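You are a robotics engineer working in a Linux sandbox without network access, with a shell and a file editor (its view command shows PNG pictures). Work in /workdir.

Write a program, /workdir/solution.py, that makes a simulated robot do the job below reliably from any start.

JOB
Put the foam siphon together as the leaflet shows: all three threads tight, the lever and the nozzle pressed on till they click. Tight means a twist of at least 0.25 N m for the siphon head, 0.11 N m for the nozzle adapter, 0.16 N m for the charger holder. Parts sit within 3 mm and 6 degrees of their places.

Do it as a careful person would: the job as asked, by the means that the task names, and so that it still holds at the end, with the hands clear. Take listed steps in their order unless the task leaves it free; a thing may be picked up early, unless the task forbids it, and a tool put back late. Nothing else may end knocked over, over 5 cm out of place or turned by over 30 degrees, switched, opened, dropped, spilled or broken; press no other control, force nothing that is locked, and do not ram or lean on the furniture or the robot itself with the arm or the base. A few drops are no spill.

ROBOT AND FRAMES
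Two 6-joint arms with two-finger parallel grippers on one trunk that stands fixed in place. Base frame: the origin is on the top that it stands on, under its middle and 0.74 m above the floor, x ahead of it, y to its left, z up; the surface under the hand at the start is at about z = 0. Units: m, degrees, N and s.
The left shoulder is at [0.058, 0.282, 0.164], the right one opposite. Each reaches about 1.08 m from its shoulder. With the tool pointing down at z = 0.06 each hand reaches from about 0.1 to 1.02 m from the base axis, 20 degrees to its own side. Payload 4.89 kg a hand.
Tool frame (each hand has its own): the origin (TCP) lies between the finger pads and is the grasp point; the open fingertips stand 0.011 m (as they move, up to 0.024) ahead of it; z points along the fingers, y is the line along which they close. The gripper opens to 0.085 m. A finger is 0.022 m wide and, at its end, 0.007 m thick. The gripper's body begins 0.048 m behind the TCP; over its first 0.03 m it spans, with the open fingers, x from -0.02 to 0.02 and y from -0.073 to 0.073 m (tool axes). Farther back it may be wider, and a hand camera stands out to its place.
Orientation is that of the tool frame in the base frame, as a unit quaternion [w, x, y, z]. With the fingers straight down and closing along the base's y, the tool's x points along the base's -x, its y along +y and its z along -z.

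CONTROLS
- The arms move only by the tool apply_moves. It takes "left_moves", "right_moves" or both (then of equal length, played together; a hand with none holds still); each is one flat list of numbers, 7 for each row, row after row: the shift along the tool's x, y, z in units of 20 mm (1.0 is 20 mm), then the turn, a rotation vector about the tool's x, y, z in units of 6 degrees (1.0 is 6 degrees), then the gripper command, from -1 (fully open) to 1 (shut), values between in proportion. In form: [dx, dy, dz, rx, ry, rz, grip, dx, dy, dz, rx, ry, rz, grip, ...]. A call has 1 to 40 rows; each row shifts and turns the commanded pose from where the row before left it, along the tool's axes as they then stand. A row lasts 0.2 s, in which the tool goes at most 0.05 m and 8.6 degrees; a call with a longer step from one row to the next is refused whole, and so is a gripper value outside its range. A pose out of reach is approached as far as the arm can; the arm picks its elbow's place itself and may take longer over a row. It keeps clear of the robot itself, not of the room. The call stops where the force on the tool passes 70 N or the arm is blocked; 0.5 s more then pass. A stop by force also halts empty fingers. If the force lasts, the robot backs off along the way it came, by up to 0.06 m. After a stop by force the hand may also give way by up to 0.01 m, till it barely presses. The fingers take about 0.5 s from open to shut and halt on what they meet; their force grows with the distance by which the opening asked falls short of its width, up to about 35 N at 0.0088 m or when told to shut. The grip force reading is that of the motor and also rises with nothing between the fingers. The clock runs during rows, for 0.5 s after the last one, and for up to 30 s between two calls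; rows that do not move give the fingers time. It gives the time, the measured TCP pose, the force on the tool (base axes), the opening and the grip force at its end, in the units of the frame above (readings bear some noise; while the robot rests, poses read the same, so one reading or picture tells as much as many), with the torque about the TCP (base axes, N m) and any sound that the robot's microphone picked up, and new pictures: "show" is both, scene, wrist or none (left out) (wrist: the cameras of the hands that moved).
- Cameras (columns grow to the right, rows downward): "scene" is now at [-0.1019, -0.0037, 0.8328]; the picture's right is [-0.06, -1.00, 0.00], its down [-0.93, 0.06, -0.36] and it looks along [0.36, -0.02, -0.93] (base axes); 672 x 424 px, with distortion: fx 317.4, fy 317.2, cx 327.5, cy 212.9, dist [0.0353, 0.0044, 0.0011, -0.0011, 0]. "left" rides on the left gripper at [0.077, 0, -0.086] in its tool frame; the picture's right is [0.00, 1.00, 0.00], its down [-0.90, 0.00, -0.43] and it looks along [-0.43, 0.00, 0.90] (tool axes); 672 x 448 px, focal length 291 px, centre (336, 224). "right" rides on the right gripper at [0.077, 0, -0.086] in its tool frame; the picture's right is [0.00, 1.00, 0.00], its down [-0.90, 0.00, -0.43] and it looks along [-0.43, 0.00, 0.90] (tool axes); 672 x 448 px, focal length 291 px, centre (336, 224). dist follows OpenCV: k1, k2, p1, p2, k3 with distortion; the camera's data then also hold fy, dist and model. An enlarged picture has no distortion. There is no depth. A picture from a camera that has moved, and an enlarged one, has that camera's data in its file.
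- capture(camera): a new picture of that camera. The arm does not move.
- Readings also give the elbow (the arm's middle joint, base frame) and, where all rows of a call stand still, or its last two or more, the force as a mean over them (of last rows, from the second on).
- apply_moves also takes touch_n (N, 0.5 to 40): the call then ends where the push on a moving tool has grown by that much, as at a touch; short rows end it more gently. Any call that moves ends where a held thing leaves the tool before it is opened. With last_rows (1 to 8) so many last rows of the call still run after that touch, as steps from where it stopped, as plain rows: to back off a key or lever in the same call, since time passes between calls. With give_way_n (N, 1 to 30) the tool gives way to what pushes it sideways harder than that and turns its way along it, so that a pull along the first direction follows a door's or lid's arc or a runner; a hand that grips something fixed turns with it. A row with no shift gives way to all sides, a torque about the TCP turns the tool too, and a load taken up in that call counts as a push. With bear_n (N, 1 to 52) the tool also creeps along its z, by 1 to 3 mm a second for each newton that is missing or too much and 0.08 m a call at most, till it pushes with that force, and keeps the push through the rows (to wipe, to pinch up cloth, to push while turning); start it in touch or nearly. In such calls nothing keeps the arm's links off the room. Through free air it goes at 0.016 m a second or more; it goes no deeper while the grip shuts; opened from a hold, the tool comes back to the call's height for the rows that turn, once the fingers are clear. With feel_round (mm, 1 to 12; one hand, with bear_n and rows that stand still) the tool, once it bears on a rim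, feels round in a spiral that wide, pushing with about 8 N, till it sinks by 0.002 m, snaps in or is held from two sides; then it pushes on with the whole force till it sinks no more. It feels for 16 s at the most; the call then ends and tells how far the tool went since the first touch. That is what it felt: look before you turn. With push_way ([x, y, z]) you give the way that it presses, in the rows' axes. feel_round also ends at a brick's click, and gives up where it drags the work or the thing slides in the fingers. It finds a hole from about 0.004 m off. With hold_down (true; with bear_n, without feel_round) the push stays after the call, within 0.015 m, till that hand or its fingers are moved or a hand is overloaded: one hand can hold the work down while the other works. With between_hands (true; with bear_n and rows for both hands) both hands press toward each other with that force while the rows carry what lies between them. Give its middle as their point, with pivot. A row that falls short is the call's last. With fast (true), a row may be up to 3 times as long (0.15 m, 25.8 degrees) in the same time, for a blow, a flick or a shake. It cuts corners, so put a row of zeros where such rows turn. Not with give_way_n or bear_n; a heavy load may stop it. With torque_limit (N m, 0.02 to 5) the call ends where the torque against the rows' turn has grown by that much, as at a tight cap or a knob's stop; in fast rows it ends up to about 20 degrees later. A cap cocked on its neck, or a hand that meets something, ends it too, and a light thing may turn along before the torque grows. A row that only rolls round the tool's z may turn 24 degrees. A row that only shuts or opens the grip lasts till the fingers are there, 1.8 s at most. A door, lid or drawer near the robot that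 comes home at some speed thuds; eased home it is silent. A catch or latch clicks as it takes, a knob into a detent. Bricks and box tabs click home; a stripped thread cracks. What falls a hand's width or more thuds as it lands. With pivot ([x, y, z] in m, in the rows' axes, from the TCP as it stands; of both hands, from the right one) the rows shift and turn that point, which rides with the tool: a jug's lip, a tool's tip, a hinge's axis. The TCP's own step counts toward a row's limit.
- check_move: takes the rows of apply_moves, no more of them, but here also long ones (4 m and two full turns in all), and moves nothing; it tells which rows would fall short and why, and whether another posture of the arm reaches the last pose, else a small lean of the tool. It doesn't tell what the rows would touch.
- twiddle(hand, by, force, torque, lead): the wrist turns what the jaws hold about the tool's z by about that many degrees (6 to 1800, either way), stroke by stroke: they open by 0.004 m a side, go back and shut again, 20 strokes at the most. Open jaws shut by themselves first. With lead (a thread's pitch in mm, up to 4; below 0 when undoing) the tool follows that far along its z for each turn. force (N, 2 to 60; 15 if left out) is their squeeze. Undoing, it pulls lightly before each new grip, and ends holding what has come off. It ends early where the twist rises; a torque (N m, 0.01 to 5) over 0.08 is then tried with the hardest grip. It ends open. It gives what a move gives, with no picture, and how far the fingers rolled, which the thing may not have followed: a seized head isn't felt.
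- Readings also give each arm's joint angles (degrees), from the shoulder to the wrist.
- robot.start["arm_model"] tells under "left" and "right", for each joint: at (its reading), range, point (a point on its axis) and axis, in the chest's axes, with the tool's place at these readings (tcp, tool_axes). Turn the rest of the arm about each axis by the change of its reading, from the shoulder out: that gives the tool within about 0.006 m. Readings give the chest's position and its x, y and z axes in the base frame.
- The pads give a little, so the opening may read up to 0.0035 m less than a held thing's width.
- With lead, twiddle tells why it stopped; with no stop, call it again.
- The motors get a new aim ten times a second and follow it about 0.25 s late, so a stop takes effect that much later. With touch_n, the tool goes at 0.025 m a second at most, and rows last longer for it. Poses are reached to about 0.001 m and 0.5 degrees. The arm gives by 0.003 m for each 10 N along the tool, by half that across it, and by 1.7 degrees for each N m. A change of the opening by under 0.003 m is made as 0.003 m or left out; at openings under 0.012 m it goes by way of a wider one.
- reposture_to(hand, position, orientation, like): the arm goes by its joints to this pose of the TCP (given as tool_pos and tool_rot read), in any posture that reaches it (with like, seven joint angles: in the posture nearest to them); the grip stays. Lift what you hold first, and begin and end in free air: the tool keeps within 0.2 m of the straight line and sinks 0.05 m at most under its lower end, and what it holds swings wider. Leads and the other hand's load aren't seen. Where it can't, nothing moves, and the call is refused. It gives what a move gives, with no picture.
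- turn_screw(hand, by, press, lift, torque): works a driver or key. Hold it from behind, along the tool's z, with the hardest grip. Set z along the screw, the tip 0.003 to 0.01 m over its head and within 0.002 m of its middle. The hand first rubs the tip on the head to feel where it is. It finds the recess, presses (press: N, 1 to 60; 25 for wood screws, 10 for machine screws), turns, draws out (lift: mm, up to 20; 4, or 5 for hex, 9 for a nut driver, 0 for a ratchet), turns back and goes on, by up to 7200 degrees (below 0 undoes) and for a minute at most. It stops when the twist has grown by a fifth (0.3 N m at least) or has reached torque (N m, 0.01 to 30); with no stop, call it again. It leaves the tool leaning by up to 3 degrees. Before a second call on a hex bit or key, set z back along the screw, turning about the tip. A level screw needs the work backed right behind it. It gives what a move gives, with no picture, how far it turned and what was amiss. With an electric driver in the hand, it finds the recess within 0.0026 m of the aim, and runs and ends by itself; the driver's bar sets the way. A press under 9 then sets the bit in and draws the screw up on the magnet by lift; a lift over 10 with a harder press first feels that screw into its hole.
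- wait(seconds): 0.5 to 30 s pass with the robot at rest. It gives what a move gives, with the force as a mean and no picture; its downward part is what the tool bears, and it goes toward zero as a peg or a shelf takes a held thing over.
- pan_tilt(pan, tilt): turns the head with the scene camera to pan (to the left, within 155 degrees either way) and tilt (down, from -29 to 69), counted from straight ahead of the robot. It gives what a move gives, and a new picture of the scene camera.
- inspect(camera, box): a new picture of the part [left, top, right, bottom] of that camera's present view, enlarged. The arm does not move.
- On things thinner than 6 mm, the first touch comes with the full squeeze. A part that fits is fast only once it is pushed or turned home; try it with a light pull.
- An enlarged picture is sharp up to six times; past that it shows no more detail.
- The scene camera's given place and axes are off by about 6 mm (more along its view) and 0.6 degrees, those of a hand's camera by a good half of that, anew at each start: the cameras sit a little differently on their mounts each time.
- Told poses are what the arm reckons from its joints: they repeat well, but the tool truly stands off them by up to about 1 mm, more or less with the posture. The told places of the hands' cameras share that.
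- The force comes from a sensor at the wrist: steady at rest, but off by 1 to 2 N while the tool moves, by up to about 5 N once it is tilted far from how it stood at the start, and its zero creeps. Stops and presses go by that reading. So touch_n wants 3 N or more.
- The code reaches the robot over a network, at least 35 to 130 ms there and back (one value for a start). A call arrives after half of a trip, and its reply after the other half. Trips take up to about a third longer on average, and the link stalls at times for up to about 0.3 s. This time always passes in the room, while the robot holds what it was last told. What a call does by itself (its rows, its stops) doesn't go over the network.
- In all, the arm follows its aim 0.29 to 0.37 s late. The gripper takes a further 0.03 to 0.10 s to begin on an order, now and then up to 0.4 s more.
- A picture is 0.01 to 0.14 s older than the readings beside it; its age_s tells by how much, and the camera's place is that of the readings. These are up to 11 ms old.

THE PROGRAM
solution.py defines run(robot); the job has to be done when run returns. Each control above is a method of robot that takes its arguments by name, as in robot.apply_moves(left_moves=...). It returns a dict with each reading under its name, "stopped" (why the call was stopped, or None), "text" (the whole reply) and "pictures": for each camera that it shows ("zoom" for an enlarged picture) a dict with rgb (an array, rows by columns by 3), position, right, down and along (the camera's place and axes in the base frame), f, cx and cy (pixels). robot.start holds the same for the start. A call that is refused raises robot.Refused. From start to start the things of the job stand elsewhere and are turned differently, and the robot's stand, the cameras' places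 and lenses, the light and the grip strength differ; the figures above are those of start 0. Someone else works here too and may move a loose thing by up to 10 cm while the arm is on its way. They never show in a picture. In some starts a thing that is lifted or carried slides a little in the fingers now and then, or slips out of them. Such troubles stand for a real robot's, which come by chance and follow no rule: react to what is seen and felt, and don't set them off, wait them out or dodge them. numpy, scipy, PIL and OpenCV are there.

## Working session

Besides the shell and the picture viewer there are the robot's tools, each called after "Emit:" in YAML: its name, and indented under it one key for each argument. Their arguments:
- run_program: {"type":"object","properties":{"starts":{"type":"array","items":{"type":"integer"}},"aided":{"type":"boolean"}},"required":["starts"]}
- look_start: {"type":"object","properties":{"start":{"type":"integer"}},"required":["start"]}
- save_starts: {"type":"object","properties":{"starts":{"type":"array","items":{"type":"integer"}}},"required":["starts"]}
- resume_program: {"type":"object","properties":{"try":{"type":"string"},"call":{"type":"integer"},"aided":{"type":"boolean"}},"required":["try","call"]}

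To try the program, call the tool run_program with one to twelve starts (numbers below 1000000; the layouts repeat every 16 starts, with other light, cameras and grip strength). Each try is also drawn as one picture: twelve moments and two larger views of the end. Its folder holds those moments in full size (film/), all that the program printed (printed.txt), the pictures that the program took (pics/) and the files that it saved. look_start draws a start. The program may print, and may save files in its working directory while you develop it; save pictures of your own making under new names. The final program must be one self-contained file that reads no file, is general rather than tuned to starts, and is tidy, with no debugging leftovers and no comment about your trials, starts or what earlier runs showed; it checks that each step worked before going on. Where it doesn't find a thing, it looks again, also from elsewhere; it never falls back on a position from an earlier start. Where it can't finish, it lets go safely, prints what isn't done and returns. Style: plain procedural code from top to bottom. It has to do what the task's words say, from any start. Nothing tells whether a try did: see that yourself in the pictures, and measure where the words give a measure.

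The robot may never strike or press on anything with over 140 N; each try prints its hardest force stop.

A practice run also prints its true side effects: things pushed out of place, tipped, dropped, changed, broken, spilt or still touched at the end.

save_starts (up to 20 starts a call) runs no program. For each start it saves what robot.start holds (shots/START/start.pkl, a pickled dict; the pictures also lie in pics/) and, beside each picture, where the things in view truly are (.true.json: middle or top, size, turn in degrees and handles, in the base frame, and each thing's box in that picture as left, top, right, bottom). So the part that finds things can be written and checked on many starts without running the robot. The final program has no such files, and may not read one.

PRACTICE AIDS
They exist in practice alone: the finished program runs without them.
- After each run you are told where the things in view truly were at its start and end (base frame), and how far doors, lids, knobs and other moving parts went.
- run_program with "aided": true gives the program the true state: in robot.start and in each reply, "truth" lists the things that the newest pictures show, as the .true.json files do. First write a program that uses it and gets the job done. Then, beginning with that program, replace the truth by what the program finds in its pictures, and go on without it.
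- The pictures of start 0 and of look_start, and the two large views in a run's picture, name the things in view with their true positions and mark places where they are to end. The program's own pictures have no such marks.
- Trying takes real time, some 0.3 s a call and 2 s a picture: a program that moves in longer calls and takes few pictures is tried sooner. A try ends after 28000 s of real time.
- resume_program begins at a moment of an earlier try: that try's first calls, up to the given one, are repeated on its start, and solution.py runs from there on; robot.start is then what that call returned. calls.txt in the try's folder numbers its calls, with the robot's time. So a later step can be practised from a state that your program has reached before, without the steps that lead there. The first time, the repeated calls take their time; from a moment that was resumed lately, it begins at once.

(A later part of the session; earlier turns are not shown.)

```bash
cd /workdir; cat dev/p3_move.py dev/p4_camera.py
```

```text
# ---------------------------------------------------------------- moving

def take_in(reply):
    """Note the readings of a reply."""
    W.reply = reply
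    for hand in HANDS:
        w, x, y, z = reply[hand + "_tool_rot"]
        W.tool[hand] = shift(*reply[hand + "_tool_pos"])
        W.tool[hand][:3, :3] = Rotation.from_quat([x, y, z, w]).as_matrix()
        W.q[hand] = np.delete(reply[hand + "_joint angles"], 2)
        W.opening[hand] = reply[hand + "_opening"]
        W.force[hand] = np.array(reply[hand + "_contact_force"])
        if W.held[hand]:
            W.pose[W.held[hand]] = W.tool[hand] @ W.grip[hand]
    return reply


def play(hand, poses, rest=0, **options):
    """Take the tool through these poses, one row each, and then let it rest for some rows."""
    grip = float(np.clip(1 - 2 * W.asked[hand] / FULL_OPENING, -1, 1))
    steps = [untwist(inverse(a) @ b) for a, b in zip([W.tool[hand]] + poses, poses)] + [np.zeros(6)] * rest
    rows = [[*(step[:3] / 0.02), *(np.degrees(step[3:]) / 6), grip] for step in steps]
    return take_in(W.robot.apply_moves(**{hand + "_moves": np.ravel(rows).tolist()}, **options))


def line(start, goal, step=0.04, degrees=8.0):
    """Poses on the straight way to a goal."""
    way = untwist(inverse(start) @ goal)
    count = int(max(np.linalg.norm(way[:3]) / step, np.degrees(np.linalg.norm(way[3:])) / degrees)) + 1
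    return [start @ twist(way * (i + 1) / count) for i in range(count)]


def follow(hand, poses, **options):
    """Play any number of poses. The last one is repeated if the tool falls short of it."""
    while len(poses) > 38 and not play(hand, poses[:38], 1, **options)["stopped"]:
        poses = line(W.tool[hand], poses[38]) + poses[39:]
    if len(poses) <= 38:
        play(hand, poses, 2, **options)
    return W.reply


def straight(hand, goal, step=0.03, **options):
    return follow(hand, line(W.tool[hand], goal, step), **options)


def set_fingers(hand, opening):
    W.asked[hand] = opening
    return play(hand, [], 2)


def miss(a, b):
    """How far two poses are apart, in m and in degrees."""
    way = untwist(inverse(a) @ b)
    return np.linalg.norm(way[:3]), np.degrees(np.linalg.norm(way[3:]))


def obstacles(hand, leave_out=(), other_q=None):
    """All that this hand must not meet, as balls."""
    other = OTHER[hand]
    things = [moved(raised(pose, -TABLE_LEEWAY * name.endswith("rack")), SHAPES[name].balls)
              for name, pose in W.pose.items() if name != W.held[hand] and name not in leave_out]
    arm = arm_balls(other, W.q[other] if other_q is None else other_q, W.opening[other])
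    arm[:, 3] += np.where(arm[:, 3] > 0.03, ARM_MARGIN, ROBOT_MARGIN)
    return np.vstack([MAST + (0, 0, 0, ROBOT_MARGIN), arm, *things])


def clearance(hand, q, opening, balls, load=None):
    """The least gap between the arm, with the load in its hand, and the balls, the table and itself."""
    ends, radii, tool = arm_rods(hand, q)
    boxes = hand_boxes(opening)
    near = balls[np.linalg.norm(balls[:, :3] - tool[:3, 3], axis=1) < 0.22]
    own = np.vstack([rod_balls(*ends[i], radii[i] + ROBOT_MARGIN) for i in (0, 1, 2, 3, 5)])
    inner = np.vstack([rod_balls(*ends[i], radii[i] + ROBOT_MARGIN) for i in (0, 1, 2, 3)])
    lowest = tool[2, 3] + np.minimum(boxes[:, 0] * tool[2, :3], boxes[:, 1] * tool[2, :3]).sum(1)
    gaps = [gap_to_rods(ends[2:], radii[2:], balls).min(),
            gap_to_boxes(boxes, tool, np.vstack([near, own])).min(),
            gap_to_rods(ends[7:], radii[7:], inner).min(),
            (ends[5:, :, 2].min(1) - radii[5:]).min(), lowest.min() + TABLE_LEEWAY]
    if load is not None:
        load = moved(tool, load)
        near = np.vstack([near, own])
        gaps += [(cdist(load[:, :3], near[:, :3]) - load[:, 3:] - near[:, 3]).min(), (load[:, 2] - load[:, 3]).min()]
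    return min(gaps)


def room(hand, tool, opening, balls, load=None):
    """The clearance at a pose of the tool; far below zero if it is out of reach."""
    q = joints_for(hand, tool)
    return -1.0 if q is None else clearance(hand, q, opening, balls, load)


def load_of(hand):
    return moved(W.grip[hand], SHAPES[W.held[hand]].balls) if W.held[hand] else None


def joint_line(a, b):
    count = int(np.abs((b - a) * (1, 1, 1, 1, 1, 0.7)).max() / 4) + 1
    return [a + (b - a) * (i + 1) / count for i in range(count)]


def tool_line(hand, a, b):
    """Joint angles along a straight way of the tool, or None if the arm cannot follow it."""
    way = [joints_for(hand, pose) for pose in [a] + line(a, b, 0.02, 6)]
    if any(q is None for q in way) or np.abs(np.diff(way, axis=0)).max() > 25:
        return None
    return way[1:]


def travel_height():
    """A height for the TCP at which a hand and its load pass over the siphon, wherever that stands."""
    return max(0.27, balls_of(W.built)[:, 2].max(initial=0) + 0.085)


def routes(hand, q_goal):
    """Ways to a posture, the plain ones first."""
    q_start, start, goal = W.q[hand], W.tool[hand], link_frames(hand, q_goal)[-1]
    distance, degrees = miss(start, goal)
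    if distance < 0.12 and degrees < 100:
        yield tool_line(hand, start, goal)
    for height in travel_height() + np.array([0, 0.06, 0.12, 0.18]):
        above_start, above_goal = (raised(pose, max(0, height - pose[2, 3])) for pose in (start, goal))
        rise, sink = tool_line(hand, start, above_start), tool_line(hand, goal, above_goal)
        if rise and sink:
            yield rise + joint_line(rise[-1], sink[-1]) + sink[-2::-1] + [q_goal]
    ends = []
    for pose, q in ((start, q_start), (goal, q_goal)):
        ways = [tool_line(hand, pose, raised(pose @ shift(0, 0, -back), up))
                for back, up in itertools.product((0, 0.05, 0.1), (0.03, 0.1, 0.2, 0.3))]
        ends.append([[q]] + [[q] + way for way in ways if way])
    for _ in range(150):
        rise, sink = (ways[W.dice.integers(len(ways))] for ways in ends)
        via = (rise[-1] + sink[-1]) / 2 + W.dice.normal(0, 1, 6) * (15, 15, 20, 20, 15, 30) - (0, 5, 10, 10, 0, 0)
        via = np.clip(via, LOWEST, HIGHEST)
        yield rise + joint_line(rise[-1], via) + joint_line(via, sink[-1]) + sink[::-1]


def plan(hand, q_goal):
    """The first route that keeps well clear of everything; near its ends it may be as close as they are."""
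    balls, load = obstacles(hand), load_of(hand)
    ends = np.array([W.tool[hand][:3, 3], link_frames(hand, q_goal)[-1][:3, 3]])
    at_ends = np.array([clearance(hand, q, W.opening[hand], balls, load) for q in (W.q[hand], q_goal)])

    def is_clear(q):
        away = np.linalg.norm(ends - link_frames(hand, q)[-1][:3, 3], axis=1)
        needed = min(0.015, (np.minimum(at_ends, 0.006) - 0.002 + 0.05 * away).min())
        return clearance(hand, q, W.opening[hand], balls, load) > needed

    for route in routes(hand, q_goal):
        if route and all(is_clear(route[i]) for i in W.dice.permutation(len(route))):
            return route
    raise Trouble(f"no free way for the {hand} arm")


def rows_along(hand, route):
    """As few poses as the limits of a row allow, along a route."""
    fine, last = [], W.q[hand]
    for q in route:
        fine += [link_frames(hand, last + (q - last) * share)[-1] for share in (0.25, 0.5, 0.75, 1)]
        last = q
    poses, anchor = [], W.tool[hand]
    for pose, following in zip(fine, fine[1:]):
        distance, degrees = miss(anchor, following)
        if distance > 0.045 or degrees > 8.2:
            poses += line(anchor, pose, 0.048, 8.4)
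            anchor = pose
    return poses + line(anchor, fine[-1], 0.048, 8.4)


def travel(hand, goal):
    """Bring the tool to a pose through free air."""
    q_goal = joints_for(hand, goal)
    if room(hand, goal, W.opening[hand], obstacles(hand), load_of(hand)) < -0.002:
        raise Trouble(f"the {hand} hand has no room there")
    for _ in range(3):
        distance, degrees = miss(W.tool[hand], goal)
        if distance < 0.002 and degrees < 1:
            return
        follow(hand, rows_along(hand, plan(hand, q_goal)))
    distance, degrees = miss(W.tool[hand], goal)
    if distance > 0.003 or degrees > 1.5:
        raise Trouble(f"the {hand} arm is held up: {W.reply['stopped']}")


PARKED = np.array([-115.0, -2, 90, 88, 90, 0])
ROBOT_MARGIN = 0.008
ARM_MARGIN = 0.024
TABLE_LEEWAY = 0.004


def park(hand):
    travel(hand, link_frames(hand, PARKED)[-1])


def begin(robot):
    W.robot, W.dice = robot, np.random.default_rng(0)
    W.tool, W.q, W.opening, W.force, W.grip, W.pose, W.table_colour, W.built = {}, {}, {}, {}, {}, {}, {}, []
    W.held = dict.fromkeys(HANDS)
    W.asked = dict.fromkeys(HANDS, FULL_OPENING)
    take_in(robot.start)
    W.lens = robot.start["pictures"]
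    W.told_mount = {hand: inverse(W.tool[hand]) @ told_camera(W.lens[hand]) for hand in HANDS}
    W.mount = dict(W.told_mount)


# ---------------------------------------------------------------- pictures, and fitting shapes to them

def told_camera(picture):
    told = shift(*picture["position"])
    axes = np.array([picture["right"], picture["down"], picture["along"]], float).T
    told[:3, :3] = Rotation.from_matrix(axes).as_matrix()
    return told


def make_view(hand, picture):
    """A picture with the pose of the tool, and with the parts of the robot that may hide things in it."""
    ends, radii, _ = arm_rods(hand, W.q[hand])
    robot = [rod_balls(a, b, radius) for (a, b), radius in zip(ends[:4], radii)]
    robot += [MAST, arm_balls(OTHER[hand], W.q[OTHER[hand]], W.opening[OTHER[hand]])]
    return SimpleNamespace(hand=hand, tool=told_camera(picture) @ inverse(W.told_mount[hand]), opening=W.opening[hand],
                           rgb=np.array(picture["rgb"], np.uint8), f=picture["f"], robot=np.vstack(robot),
                           middle=np.array([picture["cx"], picture["cy"]]) - 0.5, edges={})


def camera_of(view):
    return view.tool @ W.mount[view.hand]


def project(view, points):
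    local = apply(inverse(camera_of(view)), points)
    return view.middle + view.f * local[..., :2] / np.maximum(local[..., 2:], 1e-3)


def in_frame(view, pixels, border=3):
    return np.all((pixels > border) & (pixels < np.array(view.rgb.shape[1::-1]) - 1 - border), axis=-1)


def sample(image, pixels):
    """The picture's values at a table (rows by columns) of places."""
    return cv2.remap(image, pixels.astype(np.float32), None, cv2.INTER_LINEAR, borderMode=cv2.BORDER_REPLICATE)


def solid_outline(solid, eye, spacing):
    """Points, directions and weights of the lines that a solid shows to an eye, all in the solid's frame."""
    lines, rings = [], []
    if solid.profile is None:
        sides = np.array([eye < solid.box[0], eye > solid.box[1]])
        for k, a, b in itertools.product(range(3), (0, 1), (0, 1)):
            i, j = (k + 1) % 3, (k + 2) % 3
            ends = solid.box.copy()
            ends[:, i], ends[:, j] = solid.box[a, i], solid.box[b, j]
            if sides[a, i] or sides[b, j]:
                lines.append((*ends, 0.5 if sides[a, i] and sides[b, j] else 1))
    else:
        corners, normals = solid.profile, solid.normals
        bearing, reach = np.arctan2(eye[1], eye[0]), np.hypot(eye[0], eye[1])
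        for (r, z), (r2, z2), normal, before in zip(corners, np.roll(corners, -1, 0), normals, np.roll(normals, 1, 0)):
            cosine = (normal @ (r, z - eye[2])) / (normal[0] * reach + 1e-12)
            for phi in bearing + np.arccos(cosine) * np.array([1, -1]) if abs(cosine) < 1 and r + r2 else ():
                u = np.array([np.cos(phi), np.sin(phi)])
                lines.append((np.r_[r * u, z], np.r_[r2 * u, z2], 1))
            phi = bearing + np.linspace(0, 2 * np.pi, int(2 * np.pi * r / spacing), endpoint=False)
            toward = np.c_[reach * np.cos(phi - bearing) - r, np.full(len(phi), eye[2] - z)]
            facing = (toward @ normal > 0).astype(int) + (toward @ before > 0)
            weight = np.where(facing == 1, 1.0, np.where(facing == 2, 0.5 * (normal @ before < 0.85), 0))
            rings.append(np.c_[r * np.cos(phi), r * np.sin(phi), 0 * phi + z, -np.sin(phi), np.cos(phi), 0 * phi, weight])
    for a, b, weight in lines:
        count = round(np.linalg.norm(b - a) / spacing)
        shares = (np.arange(count)[:, None] + 0.5) / max(count, 1)
        rings.append(np.c_[a + shares * (b - a), np.tile([*unit(b - a), weight], (count, 1))])
    rows = np.vstack(rings)
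    return rows[rows[:, 6] > 0]


def behind_boxes(boxes, points, eye):
    way = (eye - points + 1e-9)[:, None, None, :]
    shares = (boxes[None] - points[:, None, None, :]) / way
    enter, leave = shares.min(2).max(2), shares.max(2).min(2)
    return ((enter < leave) & (leave > 0) & (enter < 1)).any(1)


def behind_balls(balls, points, eye):
    away, ranges = np.linalg.norm(balls[:, :3] - eye, axis=1), np.linalg.norm(points - eye, axis=1)
    toward, sights = (balls[:, :3] - eye) / away[:, None], (points - eye) / ranges[:, None]
    width = np.arcsin(np.minimum(balls[:, 3] / away, 1))
    middle = unit(sights.sum(0))
    near = toward @ middle > np.cos(width + np.arccos((sights @ middle).min(initial=1)))
    return ((sights @ toward[near].T > np.cos(width[near])) & ((away + balls[:, 3])[near] < ranges[:, None])).any(1)


SIGHT_STEPS = np.r_[np.arange(0.0005, 0.03, 0.001), np.arange(0.03, 0.09, 0.002)][:, None, None]


def behind_solid(solid, points, eye):
    if solid.profile is None:
        return behind_boxes(solid.box[None] + np.array([[0.0002], [-0.0002]]), points, eye)
    ray = (points + SIGHT_STEPS * unit(eye - points)) / CELL
    rows = np.clip(ray[..., 2] - solid.box[0, 2] / CELL + 2.5, 0, solid.cells.shape[0] - 1).astype(int)
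    columns = np.minimum(np.hypot(ray[..., 0], ray[..., 1]) + 0.5, solid.cells.shape[1] - 1).astype(int)
    return solid.cells[rows, columns].any(0)


def outline(shape, pose, view, spacing, blockers=None):
    """The lines of a shape that a view should show: points and directions in the shape's frame, and weights."""
    camera = camera_of(view)[:3, 3]
    eye = apply(inverse(pose), camera)
    rows = []
    for solid in shape.solids:
        part = solid_outline(solid, apply(inverse(solid.pose), eye), spacing)
        rows.append(np.c_[apply(solid.pose, part[:, :3]), part[:, 3:6] @ solid.pose[:3, :3].T, part[:, 6]])
    rows = np.vstack(rows)
    rows = rows[in_frame(view, project(view, apply(pose, rows[:, :3])))]
    for solid in shape.solids:
        to_solid = inverse(solid.pose)
        rows = rows[~behind_solid(solid, apply(to_solid, rows[:, :3]), apply(to_solid, eye))]
    if blockers is not None:
        points, to_tool = apply(pose, rows[:, :3]), inverse(view.tool)
        hidden = behind_boxes(hand_boxes(view.opening)[:-1], apply(to_tool, points), apply(to_tool, camera))
        rows = rows[~hidden & ~behind_balls(np.vstack([blockers, view.robot]), points, camera)]
    return rows[:, :3], rows[:, 3:6], rows[:, 6]


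def pixels_and_normals(view, pose, points, directions):
    pixels = project(view, apply(pose, points))
    along = unit(project(view, apply(pose, points + 1e-4 * directions)) - pixels)
    return pixels, along[:, ::-1] * (1, -1)


def find_edges(view, pixels, normals, reach):
    """For each point, how far along its normal the nearest clear edge lies (pixels), and how clear it is."""
    blur = 1.5 if view.f > 600 else 0.7
    if "smooth" not in view.edges:
        view.edges["smooth"] = cv2.GaussianBlur(view.rgb.astype(np.float32), (0, 0), blur)
    steps = np.arange(-np.ceil(reach) - 3, np.ceil(reach) + 4)
    across = pixels[:, None] + steps[:, None] * normals[:, None]
    along = blur * normals[:, None, ::-1] * (1, -1)
    profile = sum(sample(view.edges["smooth"], across + k * along) for k in (-2, -1, 0, 1, 2)) / 5
    slope = np.linalg.norm(profile[:, 2:] - profile[:, :-2], axis=2) / 2
    before, here, after = slope[:, :-2], slope[:, 1:-1], slope[:, 2:]
    offsets = steps[2:-2] + np.clip(0.5 * (before - after) / (before - 2 * here + after - 1e-6), -0.5, 0.5)
    clear = ((here >= before) & (here > after)) * here ** 2 / (here ** 2 + (5 / blur) ** 2)
    best = np.argmax(clear * here ** 0.25 * np.exp(-2 * (offsets / reach) ** 2), axis=1)
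    rows = np.arange(len(pixels))
    return offsets[rows, best], clear[rows, best]


def fit(shape, pose, views, spread, reaches=(0.002, 0.0012, 0.0007, 0.0004), blockers=None, spacing=0.0012):
    """Move a shape till its lines lie on the pictures' edges. Gives the pose and the share of lines that do.

    The pose may stray from the given one by about spread (three shifts, three turns in degrees, in its own axes).
    """
    spread = np.array(spread) * (1, 1, 1, np.pi / 180, np.pi / 180, np.pi / 180)
    expected, agreement = pose, 0.0
    for reach in reaches:
        outlines = [outline(shape, pose, view, spacing, blockers) for view in views]
        for _ in range(3):
            matrix, pull, agreed, total = np.diag(spread ** -2), untwist(inverse(pose) @ expected) / spread ** 2, 0, 1e-9
            for view, (points, directions, weights) in zip(views, outlines):
                if len(points) < 5:
                    continue
                camera = camera_of(view)
                local = apply(inverse(camera) @ pose, points)
                pixels, normals = pixels_and_normals(view, pose, points, directions)
                window = max(reach * view.f / np.median(local[:, 2]), 1.5)
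                offsets, clear = find_edges(view, pixels, normals, window)
                push = np.c_[normals, -(normals * local[:, :2]).sum(1) / local[:, 2]] * view.f / local[:, 2:]
                push = push @ camera[:3, :3].T @ pose[:3, :3]
                rates = np.c_[push, np.cross(points, push)]
                agrees = weights * clear / (1 + (1.6 * offsets / window) ** 4)
                trust = agrees * 6 / window ** 2 * min(1, 60 / len(points))
                matrix, pull = matrix + (rates.T * trust) @ rates, pull + (rates.T * trust) @ offsets
                agreed, total = agreed + agrees.sum(), total + weights.sum()
            pose, agreement = pose @ twist(np.linalg.solve(matrix, pull)), agreed / total
    return pose, agreement


def edge_map(view, level):
    """Where a picture, halved so many times, has edges, and their direction (as a doubled angle)."""
    if level not in view.edges:
        image = view.rgb.astype(np.float32)
        for _ in range(level):
            image = cv2.pyrDown(image)
        image = cv2.GaussianBlur(image, (0, 0), 0.7)
        dx, dy = (cv2.Sobel(image, -1, i, 1 - i, scale=1 / 8) for i in (1, 0))
        xx, yy, xy = (dx * dx).sum(2), (dy * dy).sum(2), (dx * dy).sum(2)
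        scale = xx + yy + 30 + 0.5 * cv2.GaussianBlur(xx + yy, (0, 0), 1.5)
        view.edges[level] = np.dstack([xx - yy, 2 * xy]) / scale[..., None]
    return view.edges[level]


def grid(step, x, y, z=0.0):
    """Shifts in steps of this size, up to x, y and z either way."""
    ticks = [step * np.arange(-round(size / step), round(size / step) + 1) for size in (x, y, z)]
    return np.array(list(itertools.product(*ticks)))


def search(shape, pose, views, shifts, step, blockers=None, tint=None):
    """The shift (base frame) that brings a shape's lines best onto edges, and its body onto a tint. With its score."""
    def shifted_pixels(view, points):
        camera = camera_of(view)
        local = apply(inverse(camera) @ pose, points).astype(np.float32) + (shifts @ camera[:3, :3]).astype(np.float32)[:, None]
        return view.middle.astype(np.float32) + np.float32(view.f) * local[..., :2] / local[..., 2:]

    edges, tinted, total = np.zeros(len(shifts)), 0, 20
    for view in views:
        points, directions, weights = outline(shape, pose, view, max(2 * step, shape.size / 25), blockers)
        if len(points) < 5:
            continue
        _, normals = pixels_and_normals(view, pose, points, directions)
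        scale = view.f / apply(inverse(camera_of(view)) @ pose, shape.middle)[2]
        level = int(np.clip(np.round(np.log2(0.8 * step * abs(scale))), 0, 4))
        doubled = np.c_[normals[:, 0] ** 2 - normals[:, 1] ** 2, 2 * normals[:, 0] * normals[:, 1]] * weights[:, None]
        found = sample(edge_map(view, level), shifted_pixels(view, points) / 2 ** level)
        edges, total = edges + found.reshape(len(shifts), -1) @ doubled.ravel().astype(np.float32), total + weights.sum()
        if tint:
            tinted = tinted + sample(tint_map(view, tint), shifted_pixels(view, shape.balls[:, :3])).mean(1)
    scores = edges / total + 0.4 * tinted / len(views)
    return shift(*shifts[np.argmax(scores)]) @ pose, scores.max()
```

```bash
cd /workdir; cat dev/p5_look.py dev/p6_find.py
```

```text
# ---------------------------------------------------------------- looking

def look(hand, box=None):
    """A new view from a hand's camera, enlarged to a box of its picture if one is given."""
    if box is None:
        return make_view(hand, W.robot.capture(camera=hand)["pictures"][hand])
    return make_view(hand, W.robot.inspect(camera=hand, box=[int(edge) for edge in box])["pictures"]["zoom"])


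def pad_views(hand):
    """Enlarged views of the open finger pads, as seen in the tool frame."""
    views = [look(hand, box) for box in ((130, 250, 310, 410), (362, 250, 542, 410))]
    for view in views:
        view.tool = np.eye(4)
    return views


def true_camera(hand, views):
    """Find how the camera sits on its mount from where it sees the pads. Tells whether they showed clearly."""
    W.mount[hand] = W.told_mount[hand]
    guesses = [search(PADS, shift(0, 0, z), views, grid(0.001, 0.013, 0.013, 0.001), 0.001)[0] for z in np.arange(-0.015, 0.016, 0.003)]
    fits = [fit(PADS, guess, views, (0.005, 0.005, 0.005, 1, 1, 1), (0.001, 0.0005, 0.00025, 0.00015), None, 0.0005) for guess in guesses]
    pads, agreement = max(fits, key=lambda result: result[1])
    W.mount[hand] = inverse(pads) @ W.told_mount[hand]
    return agreement


# Tints as shares of red and green, how far they may be off, and brightness relative to the table.
TINTS = {"red": (0.70, 0.15, 0.22, 0.08, 1.4), "blue": (0.14, 0.32, 0.07, 0.7, 1.4), "navy": (0.13, 0.28, 0.08, 0.25, 0.7),
         "green": (0.21, 0.53, 0.12, 0.25, 1.5), "gold": (0.50, 0.39, 0.11, 0.15, 1.8), "black": (0.31, 0.32, 0.09, 0, 0.3),
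         "dark": (0.33, 0.33, 0.09, 0, 0.62), "white": (0.34, 0.335, 0.04, 1.3, 9), "shiny": (0.34, 0.33, 0.08, 0, 9)}
TABLE_STEP = 0.003
TABLE = np.dstack(np.meshgrid(np.arange(-0.06, 0.6, TABLE_STEP), np.arange(-0.62, 0.6, TABLE_STEP), 0.0))


def balls_of(names):
    return np.vstack([np.zeros((0, 4))] + [moved(W.pose[name], SHAPES[name].balls) for name in names if name in W.pose])


def paint_box(image, view, pose, box, value):
    corners = project(view, apply(pose, list(itertools.product(*box.T))))
    cv2.fillConvexPoly(image, cv2.convexHull(np.clip(corners, -5000, 5000).astype(np.int32)), value)


def free_map(view, blockers):
    """Where a picture shows neither the robot nor these balls."""
    free = np.ones(view.rgb.shape[:2], np.float32)
    for box in hand_boxes(view.opening)[:-1]:
        paint_box(free, view, view.tool, box + [[-0.001], [0.001]], 0)
    balls = np.vstack([view.robot, blockers])
    depths = apply(inverse(camera_of(view)), balls[:, :3])[:, 2]
    balls, depths = balls[depths > 0.05], depths[depths > 0.05]
    for pixel, radius in zip(project(view, balls[:, :3]).astype(int).tolist(), view.f * balls[:, 3] / depths):
        cv2.circle(free, pixel, int(1.15 * radius + 1), 0, -1)
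    return free


def tint_map(view, tint):
    """Where a picture has a tint that is not just that of a rack."""
    racks = tuple(rack for rack in ("black rack", "white rack") if rack in W.pose)
    if (tint, racks) not in view.edges:
        rgb = cv2.GaussianBlur(view.rgb.astype(np.float32), (0, 0), 0.6) / W.table_colour[view.hand] + np.float32(0.03)
        light = rgb.mean(2)
        red, green, off, darkest, brightest = TINTS[tint]
        found = np.hypot(rgb[..., 0] / 3 / light - red, rgb[..., 1] / 3 / light - green) < off
        found &= (light > darkest) & (light < brightest)
        kernel = np.ones((2 * int(view.f / 200) + 3,) * 2, np.uint8)
        if tint == "shiny":
            glints, streaks = (cv2.morphologyEx(light, way, kernel) for way in (cv2.MORPH_TOPHAT, cv2.MORPH_BLACKHAT))
            found &= (glints > 0.09) | (streaks > 0.12) | (light > 1.9) | (rgb[..., 0] > 1.13 * rgb[..., 2])
        for rack in racks:
            plate = np.zeros(light.shape, np.uint8)
            paint_box(plate, view, W.pose[rack], SHAPES[rack].solids[0].box * 1.02, 1)
            if plate.any():
                ratio = light / np.median(light[plate > 0])
                found &= (plate == 0) | (ratio > 1.3 if rack == "black rack" else np.abs(ratio - 0.98) > 0.09)
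        found = found.astype(np.float32)
        view.edges[tint, racks] = cv2.morphologyEx(found, cv2.MORPH_CLOSE, kernel, iterations=2) if tint == "shiny" else found
    return view.edges[tint, racks]


def likely_places(name, views):
    """Places on the table where the views agree on a patch of a thing's tint and size, the best first."""
    shape = SHAPES[name]
    cells = TABLE + (0, 0, shape.height)
    blockers = balls_of(set(W.pose) - {name})
    tinted, seen = 0, 0.7
    for view in views:
        pixels = project(view, cells)
        free = sample(free_map(view, blockers[blockers[:, 2] > 0.008] + (0, 0, 0, 0.003)), pixels) * in_frame(view, pixels)
        tinted, seen = tinted + free * sample(tint_map(view, shape.tint), pixels), seen + free
    width = max(0.2 * min(shape.size, 0.06 if name in PARTS else 0.2) / TABLE_STEP, 1)
    patch = cv2.GaussianBlur(tinted / seen, (0, 0), width) - cv2.GaussianBlur(tinted / seen, (0, 0), 3 * width)
    peaks = (patch == cv2.dilate(patch, np.ones((2 * int(2 * width) + 1,) * 2))) & (patch > 0.3 * patch.max())
    places = np.c_[cells[peaks], patch[peaks]][np.argsort(-patch[peaks])]
    taken = np.vstack([blockers, MAST] + [(*shoulder(hand)[:2], 0.02, 0.09) for hand in HANDS])
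    taken = taken[(taken[:, 2] > 0.008) & ((taken[:, 2] < 0.05) | (taken[:, 0] > 0.4))]
    return places[(cdist(places[:, :2], taken[:, :2]) - taken[:, 3]).min(1) > (name != "gasket") * 0.11 - 0.1]


def support_height(point):
    """The height of the table, or of the rack's plate, under a point."""
    for rack in {"black rack", "white rack"} & set(W.pose):
        plate = SHAPES[rack].solids[0].box[1]
        if np.all(np.abs(apply(inverse(W.pose[rack]), point)[:2]) < plate[:2]):
            return plate[2]
    return 0.0


def resting_poses(name, place, rest):
    """The poses in which a thing may rest on one of its sides at a place."""
    shape = SHAPES[name]
    balls = moved(rest @ shift(*-shape.middle), shape.balls)
    height = support_height(place) - (balls[:, 2] - 0.9 * balls[:, 3]).min()
    round_on_end = len(shape.solids) == 1 and shape.solids[0].profile is not None and abs(rest[2, 2]) > 0.99
    yaws = [0] if round_on_end else np.arange(0, 360, 15 if name in PARTS else 6)
    return [shift(*place[:2], height) @ turn("z", yaw) @ rest @ shift(*-shape.middle) for yaw in yaws]


def middle_of(name, pose=None):
    return apply(W.pose[name] if pose is None else pose, SHAPES[name].middle)


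def clearest(views, point, blockers, count):
    """The views that show a point from nearest by."""
    def shows(view):
        eye, to_tool = camera_of(view)[:3, 3], inverse(view.tool)
        return (in_frame(view, project(view, point), 15)
                and not behind_balls(np.vstack([blockers, view.robot]), point[None], eye)[0]
                and not behind_boxes(hand_boxes(view.opening)[:-1], apply(to_tool, point[None]), apply(to_tool, eye))[0])
    return sorted(filter(shows, views), key=lambda view: np.linalg.norm(camera_of(view)[:3, 3] - point) / view.f)[:count]


def tint_share(name, pose, views):
    """How much of a thing at this pose would have its tint."""
    points = moved(pose, SHAPES[name].balls)[None, :, :3]
    return np.mean([sample(tint_map(view, SHAPES[name].tint), project(view, points)).mean() for view in views])


def pose_at(name, place, views, rests, reach):
    """The pose near a place in which a thing matches the views best, and how well it does."""
    shape, blockers = SHAPES[name], balls_of(set(PARTS) - {name})
    views = clearest(views, place, blockers, 5 if name in PARTS else 8)
    if len(views) < 1 + (name in PARTS):
        return None, 0.0
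    step = reach / 8
    found = [search(shape, pose, views, grid(step, reach, reach), step, blockers, shape.tint)
             for rest in rests for pose in resting_poses(name, place, rest)]
    fits = []
    for pose, _ in sorted(found, key=lambda guess: -guess[1])[:6]:
        pose, _ = search(shape, pose, views, grid(0.002, 0.004, 0.004, 0.008 if name in PARTS else 0), 0.002, blockers, shape.tint)
        spread = (0.004, 0.004, 0.004, 8, 8, 8) if name in PARTS else (0.01, 0.01, 0.0002, 0.1, 0.1, 5)
        pose, agreement = fit(shape, pose, views, spread, (0.004, 0.003, 0.002, 0.0015), blockers, shape.size / 25)
        fits.append((pose, agreement * min(1, 1.25 * tint_share(name, pose, views))))
    return max(fits, key=lambda result: result[1])


def find_leaflet(views):
    """The leaflet stands beyond the parts and faces the robot."""
    shape, blockers = SHAPES["leaflet"], np.zeros((0, 4))
    views = [view for view in views if camera_of(view)[0, 3] > 0.24]
    found = [search(shape, shift(0.58, y, 0) @ turn("z", yaw), views, grid(0.006, 0.09, 0.06), 0.006, blockers)
             for y in np.arange(-0.24, 0.37, 0.12) for yaw in range(-120, -59, 3)]
    fits = [fit(shape, pose, views, (0.01, 0.01, 0.0002, 0.1, 0.1, 3), (0.008, 0.005, 0.003), blockers, 0.008)
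            for pose, _ in sorted(found, key=lambda guess: -guess[1])[:4]]
    return max(fits, key=lambda result: result[1])


# ---------------------------------------------------------------- finding things

# Where the left hand looks over the table from (x, y, yaw, pitch); the right hand mirrors it.
LOOKOUTS = ((0.33, 0.10, 0, 0), (0.36, -0.10, -90, 0), (0.30, -0.30, -90, 0), (0.20, -0.12, -180, 0),
            (0.22, -0.20, -135, -20), (0.36, 0.06, -180, 0))


def lookouts(hand):
    """Bring a hand to each of its lookouts in turn, with the other arm out of the way."""
    park(OTHER[hand])
    for x, y, yaw, pitch in LOOKOUTS:
        pose = shift(x, SIDE[hand] * y, travel_height()) @ turn("z", SIDE[hand] * yaw) @ turn("y", -pitch) @ DOWN
        if attempt(travel, hand, pose):
            yield pose


def candidates(name, views, rests):
    """Poses that a thing may have by these views, the likeliest first."""
    reach = 0.024 if name in ("gasket", "bottle") else 0.016 if name in PARTS else 0.04
    found = []
    for place in likely_places(name, views)[:4]:
        pose, merit = pose_at(name, place[:3], views, rests, reach)
        if pose is not None:
            found.append((merit + 0.5 * place[3], pose))
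        if merit > 0.6:
            break
    return [pose for _, pose in sorted(found, key=lambda result: -result[0])]


def survey():
    """Set both cameras true and find all that stands on the table."""
    for hand in HANDS:
        straight(hand, raised(W.tool[hand], max(0.01, 0.36 - W.tool[hand][2, 3])))
    park("left" if W.tool["left"][1, 3] + W.tool["right"][1, 3] > 0 else "right")
    views = []
    for hand in HANDS:
        own, pads = [], []
        for _ in lookouts(hand):
            own.append(look(hand))
            pads += pad_views(hand) if len(own) in (2, 4) else []
        true_camera(hand, pads)
        W.table_colour[hand] = np.median([view.rgb[:270:4, ::4] for view in own], (0, 1, 2)).astype(np.float32)
        views += own
    W.pose["leaflet"], _ = find_leaflet(views)
    for name in ("blue rack", "black rack", "white rack", "bottle", "gasket", "nozzle", "charger", "holder", "head",
                 "sieve", "lever", "valve", "adapter"):
        for pose in candidates(name, views, SHAPES[name].rests[:3 if name == "lever" else 1])[:1]:
            W.pose[name] = pose
            if name == "blue rack":
                W.pose["soda gun"] = shift(*pose[:3, 3]) @ turn("z", -90)


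def zoom(hand, balls, margin):
    """An enlarged view of these balls and a margin round them, once the arm has come to rest."""
    take_in(W.robot.wait(seconds=0.5))
    lens = W.lens[hand]
    local = apply(inverse(W.tool[hand] @ W.mount[hand]), balls[:, :3])
    pixels = (lens["cx"], lens["cy"]) + lens["f"] * local[:, :2] / local[:, 2:]
    widths = lens["f"] * (balls[:, 3:] + margin) / local[:, 2:]
    frame = np.array(lens["rgb"].shape[1::-1])
    low, high = np.clip((pixels - widths).min(0), 0, frame), np.clip((pixels + widths).max(0), 0, frame)
    half = frame * np.clip(((high - low) / frame).max(), 1 / 6, 1) / 2
    middle = np.clip((low + high) / 2, half, frame - half)
    return look(hand, (*(middle - half), *(middle + half)))


def by_effort(hand, poses):
    """The poses that an arm reaches, the nearest to its posture first."""
    postures = [(joints_for(hand, pose), pose) for pose in poses]
    efforts = [(np.abs(q - W.q[hand]) @ (1, 1, 1, 1, 1, 0.4), pose) for q, pose in postures if q is not None]
    return [pose for _, pose in sorted(efforts, key=lambda item: item[0])]


def view_from(hand, target, distance, tilts, earlier=(), apart=45):
    """Bring a camera to where it sees the target's balls freely, and from another side than in the earlier views."""
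    point = target[:, :3].mean(0)
    aim = apply(W.mount[hand], distance * unit(np.array([0, -0.16, 1])))
    balls, load = obstacles(hand), load_of(hand)
    blockers = balls[(cdist(balls[:, :3], target[:, :3]) - target[:, 3]).min(1) > 0.001]
    poses = by_effort(hand, [shift(*point) @ turn("z", yaw) @ turn("x", roll) @ turn("y", -tilt) @ DOWN @ shift(*-aim)
                             for yaw in range(0, 360, 20) for roll in (0, 25, -25) for tilt in tilts])
    for most_hidden, least_apart in ((0.02, apart), (0.25, 0.6 * apart), (0.5, 0.4 * apart)):
        for pose in poses:
            eye = (pose @ W.mount[hand])[:3, 3]
            if (all(angle(eye - point, camera_of(view)[:3, 3] - point) >= least_apart for view in earlier)
                    and behind_balls(blockers, target[:, :3], eye).mean() < most_hidden
                    and room(hand, pose, W.opening[hand], balls, load) > 0.015 and attempt(travel, hand, pose)):
                return
    raise Trouble(f"the {hand} hand finds no place to look from")


def close_views(hand, target, margin, tilts=(0, 15, 30), count=2):
    """Enlarged views of the target's balls from different sides."""
    views = []
    for _ in range(count):
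        view_from(hand, target, 0.17, tilts, views)
        views.append(zoom(hand, target, margin))
    return views
```

```bash
cd /workdir; cat dev/p7_grasp.py dev/p8_build.py
```

```text
# ---------------------------------------------------------------- picking up and handing over

def pinch(frame, width, past, flat=False):
    """A place for the fingers: they close on a width (mm) along the frame's y and reach this far past its origin."""
    return SimpleNamespace(frame=frame, width=width / 1000, past=past / 1000, spins=range(0, 360, 180 if flat else 15))


def round_pinch(height, width, past):
    return pinch(shift(0, 0, height / 1000), width, past)


# A part is put in by its first pinch, from above. From any other, it is handed over to the one before.
PINCHES = {
    "bottle": [round_pinch(139, 45, 7)],
    "sieve": [round_pinch(33, 30, 5), round_pinch(6, 32, 8)],
    "gasket": [round_pinch(2.5, 44.2, 5.5)],
    "head": [round_pinch(28, 58, 12), round_pinch(0, 58, 5)],
    "valve": [round_pinch(20, 12.2, 4.5), round_pinch(1, 7, 4)],
    "adapter": [round_pinch(20, 20.8, 6), round_pinch(3, 20.8, 7)],
    "lever": [pinch(shift(0, -0.005, 0.01) @ turn("z", 90), 16, 6, True),
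              pinch(SHAPES["lever"].solids[1].pose @ shift(0, -0.034, 0) @ turn("y", 90) @ turn("z", 90), 4.2, 6.5, True),
              pinch(shift(0, 0, 0.008) @ turn("z", 90), 16, 5, True)],
    "charger": [round_pinch(50, 17.8, 10), round_pinch(24, 17.8, 7)],
    "holder": [round_pinch(50, 30, 10), round_pinch(20, 30, 10)],
    "nozzle": [round_pinch(26, 15.6, 8), round_pinch(4, 15.6, 6)]}
FINGER_ROOM = 0.014
BACK = shift(0, 0, -0.06)


def grasps(name, level):
    """The poses of the tool, in a part's frame, for one of its pinches."""
    place = PINCHES[name][level]
    return [place.frame @ turn("z", spin) @ turn("y", lean) @ DOWN @ shift(0, 0, place.past - fingertip(place.width))
            for lean in (range(-180, 180, 15) if level else (0, 15, -15, 30, -30)) for spin in place.spins]


def hand_edges(opening):
    """Points along the edges of a hand's boxes, as balls."""
    shares = np.array([np.roll((share, a, b), k) for share in np.linspace(0, 1, 8)
                       for a, b, k in itertools.product((0, 1), (0, 1), range(3))])
    boxes = hand_boxes(opening)
    points = (boxes[:, :1] + shares * (boxes[:, 1:] - boxes[:, :1])).reshape(-1, 3)
    return np.c_[points, np.zeros(len(points))]


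def next_grasps(name, level, grasp):
    """How the other hand can take over a part that is held by a grasp at this level, the roomiest ways first."""
    giving, taking = (PINCHES[name][k].width + FINGER_ROOM for k in (level, level - 1))
    held = np.vstack([moved(grasp, hand_edges(giving)), SHAPES[name].balls - (0, 0, 0, 0.001)])
    boxes, found = hand_boxes(taking), []
    for other in grasps(name, level - 1):
        spread = angle(grasp[:3, 2], other[:3, 2])
        if 55 < spread < 140:
            gap = min(gap_to_boxes(boxes, other, held).min(),
                      gap_to_boxes(boxes, other @ shift(0, 0, -0.015), held).min())
            lean = min(angle(other[:3, 2], side * PINCHES[name][level - 1].frame[:3, 2]) for side in (1, -1))
            found += [(min(gap, 0.005) - 0.0001 * lean, other)] if gap > 0.002 else []
    return [other for _, other in sorted(found, key=lambda item: -item[0])]


def above_support(tool, width):
    """The pose drawn back along the fingers, if need be, till their tips clear the table or the rack."""
    tips = apply(tool, list(itertools.product((-0.011, 0.011), (-width / 2 - 0.007, width / 2 + 0.007), [fingertip(width)])))
    lacking = max(support_height(tip) + 0.0015 - tip[2] for tip in tips)
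    return tool @ shift(0, 0, max(lacking, 0) / tool[2, 2])


def ways_to_pick(name, hands):
    """Hand, level and grasp for each way to pick a part up as it lies, the best first."""
    pose, ways = W.pose[name], []
    own = moved(pose, SHAPES[name].balls) - (0, 0, 0, 0.003)
    balls = {hand: np.vstack([obstacles(hand, [name], PARKED), own]) for hand in hands}
    for level, place in enumerate(PINCHES[name]):
        for grasp in grasps(name, level):
            tool = pose @ grasp
            lean = angle(tool[:3, 2], -UP)
            if lean > 48 or abs(tool[2, 1]) > (0.4 if level == 0 else 0.14):
                continue
            tool = above_support(tool, place.width)
            drawn_back = miss(tool, pose @ grasp)[0]
            for hand in hands if drawn_back < place.past + 0.0002 * lean - 0.0005 else ():
                gap = min(room(hand, tool @ way, place.width + FINGER_ROOM, balls[hand]) for way in (np.eye(4), BACK))
                q = joints_for(hand, tool)
                if gap > 0.001:
                    cost = 50 * level + lean + 3000 * drawn_back - 8000 * min(gap, 0.005) + 0.03 * abs(q[5]) + 0.1 * abs(q[2] - 95)
                    ways.append((cost, hand, level, inverse(pose) @ tool))
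        if ways and level == 0:
            break
    for _, hand, level, grasp in sorted(ways, key=lambda way: way[0]):
        if level == 0 or next_grasps(name, level, grasp):
            yield hand, level, grasp


def joined(poses):
    """One shape made of several parts at these poses."""
    return shape(*[SimpleNamespace(**{**vars(solid), "pose": pose @ solid.pose})
                   for name, pose in poses.items() for solid in SHAPES[name].solids])


def ways_to_meet(giver, grasp, opening):
    """Poses for the giver's tool at which the other hand can take its load by this grasp, the lowest first."""
    taker, name = OTHER[giver], W.held[giver]
    giving = inverse(W.grip[giver])
    frame = shift(*SHAPES[name].middle)
    frame[:3, 1], frame[:3, 2] = unit(giving[:3, 2] - grasp[:3, 2]), -unit(giving[:3, 2] + grasp[:3, 2])
    frame[:3, 0] = np.cross(frame[:3, 1], frame[:3, 2])
    for height in np.linspace(0.1, 0.34, 400):
        x, y, yaw, lean, tip = W.dice.uniform(-1, 1, 5) * (0.1, 0.15, 50, 35, 15) + (0.33, 0, 90 + 90 * SIDE[giver], 0, 0)
        pose = shift(x, y, height) @ turn("z", yaw) @ turn("y", lean) @ turn("x", tip) @ inverse(frame)
        tools = {giver: pose @ giving, taker: pose @ grasp}
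        q = {hand: [joints_for(hand, tools[hand] @ way) for way in (np.eye(4), BACK)] for hand in HANDS}
        if all(a is not None and b is not None and np.abs(a - b).max() < 20 for a, b in q.values()):
            if all(clearance(hand, q[hand][1], opening, obstacles(hand, [name], q[OTHER[hand]][0])) > 0.003
                   and clearance(hand, q[hand][0], opening, obstacles(hand, [name], PARKED)) > 0.02 for hand in HANDS):
                yield tools[giver]


def grip_measured(hand):
    """See how the load sits in the fingers. Tells how well it matches the picture."""
    name = W.held[hand]
    load, nothing = joined({name: W.grip[hand]}), np.zeros((0, 4))
    view = zoom(hand, moved(W.tool[hand], load.balls), 0.008)
    guess, _ = search(load, view.tool, [view], grid(0.001, 0.008, 0, 0.008) @ view.tool[:3, :3].T, 0.001, nothing)
    fits = [fit(load, pose, [view], (0.003, 0.001, 0.003, 1, 6, 1), FINE, nothing, 0.0008) for pose in (view.tool, guess)]
    pose, agreement = max(fits, key=lambda result: result[1])
    W.grip[hand] = inverse(view.tool) @ pose @ W.grip[hand]
    W.pose[name] = W.tool[hand] @ W.grip[hand]
    return agreement


FINE = (0.002, 0.0012, 0.0007, 0.0004, 0.0003)


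def close_on(hand, name, width):
    """Shut the fingers on a part and note how it sits in them."""
    set_fingers(hand, width - 0.005 if name == "gasket" else 0)
    if not -0.005 < W.opening[hand] - width < 0.003:
        raise Trouble(f"the fingers closed to {W.opening[hand]:.3f} m on the {name}")
    W.held[hand], W.grip[hand] = name, inverse(W.tool[hand]) @ W.pose[name]


def let_go(hand, room=FINGER_ROOM):
    W.held[hand] = None
    set_fingers(hand, min(W.opening[hand] + room, FULL_OPENING))


def pick(hand, name, level, grasp):
    width = PINCHES[name][level].width
    set_fingers(hand, width + FINGER_ROOM)
    travel(hand, W.pose[name] @ grasp @ BACK)
    view = zoom(hand, balls_of([name]), 0.01)
    pose, agreement = fit(SHAPES[name], W.pose[name], [view], (0.001, 0.001, 0.001, 1, 1, 1), FINE, balls_of(set(W.pose) - {name}))
    print("  hover", name, round(agreement, 2), mm(inverse(W.pose[name]) @ pose))
    W.pose[name] = pose
    goal = pose @ grasp
    straight(hand, goal @ shift(0, 0, -0.04))
    straight(hand, goal, touch_n=6)
    st(hand, "down")
    close_on(hand, name, width)
    st(hand, "shut")
    straight(hand, shift(*0.06 * (pose[:3, 2] if name == "gasket" else UP)) @ W.tool[hand])
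    st(hand, "up")


def hand_over(giver, level):
    taker, name = OTHER[giver], W.held[giver]
    width = PINCHES[name][level - 1].width
    set_fingers(taker, width + FINGER_ROOM)
    for grasp in next_grasps(name, level, inverse(W.grip[giver]))[:8]:
        for tool in itertools.islice(ways_to_meet(giver, grasp, width + FINGER_ROOM), 3):
            if attempt(travel, giver, tool) and attempt(travel, taker, W.pose[name] @ grasp @ BACK):
                break
        else:
            continue
        break
    else:
        raise Trouble("no way to hand over")
    views = [zoom(hand, balls_of([name]), 0.01) for hand in (taker, giver)]
    D.views += [(name, 'meet', W.pose[name], views)]
    nothing = np.zeros((0, 4))
    pose, agreement = fit(SHAPES[name], W.pose[name], views, (0.003, 0.003, 0.003, 4, 4, 4), (0.003, 0.002, 0.0012), nothing)
    print("  meet", name, round(agreement, 2), mm(inverse(W.pose[name]) @ pose))
    pose2, agreement = fit(SHAPES[name], pose, views[:1], (0.0005, 0.0005, 0.0005, 0.5, 0.5, 0.5), FINE[1:], nothing)
    print("  meet", name, round(agreement, 2), mm(inverse(pose) @ pose2))
    straight(taker, pose2 @ grasp @ shift(0, 0, -0.04))
    straight(taker, pose2 @ grasp, touch_n=5)
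    st(taker, "at"); print(mm(inverse(pose2 @ grasp) @ W.tool[taker]))
    W.pose[name], W.held[giver] = pose2, None
    close_on(taker, name, width)
    st(taker, "shut")
    let_go(giver)
    straight(giver, W.tool[giver] @ BACK)
    st(taker, "alone")


# ---------------------------------------------------------------- building

def seat(base, x, y, mouth, rest, home, torque=0.0):
    """Where a part goes on its base (mm): its foot passes the mouth, comes to rest, and is screwed or pressed home."""
    return SimpleNamespace(base=base, axis=shift(x / 1000, y / 1000, 0), mouth=mouth / 1000, rest=rest / 1000,
                           home=home / 1000, torque=torque)


SEATS = {"sieve": seat("bottle", 0, 0, 146, 122, 122),
         "gasket": seat("sieve", 0, 0, 36, 26.5, 26.5),
         "head": seat("bottle", 0, 0, 158, 140, 133, 0.4),
         "valve": seat("head", -15.3, 0, 48, 34, 34),
         "adapter": seat("head", -15.3, 0, 58, 44, 37, 0.2),
         "lever": seat("head", -3, -20.5, 42, 38, 34),
         "charger": seat("head", 15, 0, 56, 35, 35),
         "holder": seat("head", 15, 0, 100, 51, 44, 0.27),
         "nozzle": seat("adapter", 0, 0, 36, 30, 26)}
ASIDE = shift(-0.04, 0, -0.05)


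def on_axis(name, height, spin=0):
    """The pose of a part at some height on the axis of its seat."""
    place = SEATS[name]
    return W.pose[place.base] @ place.axis @ shift(0, 0, height) @ turn("z", spin)


def move_siphon(change):
    for name in W.built:
        W.pose[name] = change @ W.pose[name]


def siphon_measured(hand):
    top = W.pose["head" if "head" in W.built else "bottle"]
    siphon = joined({name: inverse(top) @ W.pose[name] for name in W.built})
    balls = balls_of(W.built)
    view = zoom(hand, balls[balls[:, 2] > 0.135], 0.012)
    blockers = balls_of(set(W.pose) - set(W.built))
    guess, _ = search(siphon, top, [view], grid(0.001, 0.008, 0.008), 0.001, blockers)
    pose, agreement = fit(siphon, guess, [view], (0.003, 0.003, 0.0003, 0.1, 0.1, 3 if "head" in W.built else 0.01), FINE, blockers)
    print("  siphon", round(agreement, 2), mm(inverse(top) @ pose))
    D.views += [('siphon', {n: inverse(top) @ W.pose[n] for n in W.built}, pose, [view], blockers)]
    move_siphon(pose @ inverse(top))
    return agreement


def ways_to_hold(hand):
    """Poses in which a hand can hold the bottle from the side with its camera underneath, the roomiest first."""
    balls = obstacles(hand, (), PARKED)
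    poses = [shift(*W.pose["bottle"][:2, 3], height) @ turn("z", yaw) @ turn("y", -tilt) @ DOWN @ shift(0, 0, -0.01)
             for tilt, height in ((72, 0.075), (62, 0.06), (70, 0.095)) for yaw in range(0, 360, 10)]
    gaps = [min(room(hand, pose @ way, FULL_OPENING, balls) for way in (np.eye(4), BACK)) for pose in poses]
    return [poses[i] for i in np.argsort(gaps)[::-1] if gaps[i] > 0.005]


def turning_tool(name, height, spin):
    """The tool's pose for turning a part whose foot is at this height."""
    place = PINCHES[name][0]
    return on_axis(name, height, spin) @ place.frame @ DOWN @ shift(0, 0, place.past - fingertip(place.width))


def free_stroke(hand, name, balls):
    """The first and last spin of the longest clockwise stroke that has room, up to half a turn."""
    opening, best, run = PINCHES[name][0].width + STROKE_ROOM, [0], []
    for spin in range(360, -361, -10):
        q = joints_for(hand, turning_tool(name, SEATS[name].home, spin))
        if q is None or abs(q[5]) > 160 or clearance(hand, q, opening, balls) < 0.001:
            run = []
        else:
            run = (run + [spin])[-19:]
        best = run if len(run) > len(best) else best
    return best[0], best[-1]


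STROKE_ROOM = 0.007


def work_plans(hand, name, holding):
    """Spin of the part, pose of the holding hand and stroke for each way to put a part in, the best first."""
    other, place, plans = OTHER[hand], SEATS[name], []
    grasp, opening = inverse(W.grip[hand]), PINCHES[name][0].width + STROKE_ROOM
    for hold in ways_to_hold(other)[:24] if holding else [link_frames(other, PARKED)[-1]]:
        balls = np.vstack([obstacles(hand, W.built, joints_for(other, hold)), balls_of(W.built) - (0, 0, 0, 0.002)])
        stroke = free_stroke(hand, name, balls) if place.torque else (180, 0)
        for spin in [0] if name == "lever" else range(0, 360, 20):
            down, hover = on_axis(name, place.rest + 0.004 * (name == "gasket"), spin) @ grasp, on_axis(name, place.mouth, spin) @ grasp @ ASIDE
            q, q_hover = joints_for(hand, down), joints_for(hand, hover)
            if q is not None and q_hover is not None and np.abs(q - q_hover).max() < 40 and stroke[0] - stroke[1] > 25:
                gaps = clearance(hand, q, opening, balls), clearance(hand, q_hover, opening, balls, load_of(hand))
                if gaps[0] > 0.001 and gaps[1] > 0.005:
                    merit = stroke[0] - stroke[1] + 20000 * min(gaps[0], 0.003) + 2000 * min(gaps[1], 0.02) - 0.2 * abs(q[5])
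                    plans.append((merit, spin, hold, stroke))
    return [plan[1:] for plan in sorted(plans, key=lambda plan: -plan[0])]


def hold_bottle(hand, pose):
    set_fingers(hand, FULL_OPENING)
    travel(hand, pose @ BACK)
    straight(hand, pose, touch_n=6)
    st(hand, "at bottle")
    set_fingers(hand, 0)
    st(hand, "holds")


def stroke_rows(hand, degrees, rate, drop):
    count = int(np.ceil(abs(degrees) / rate))
    return [0, 0, drop / count / 0.02, 0, 0, degrees / count / 6, 1 - 2 * W.asked[hand] / FULL_OPENING] * count
```

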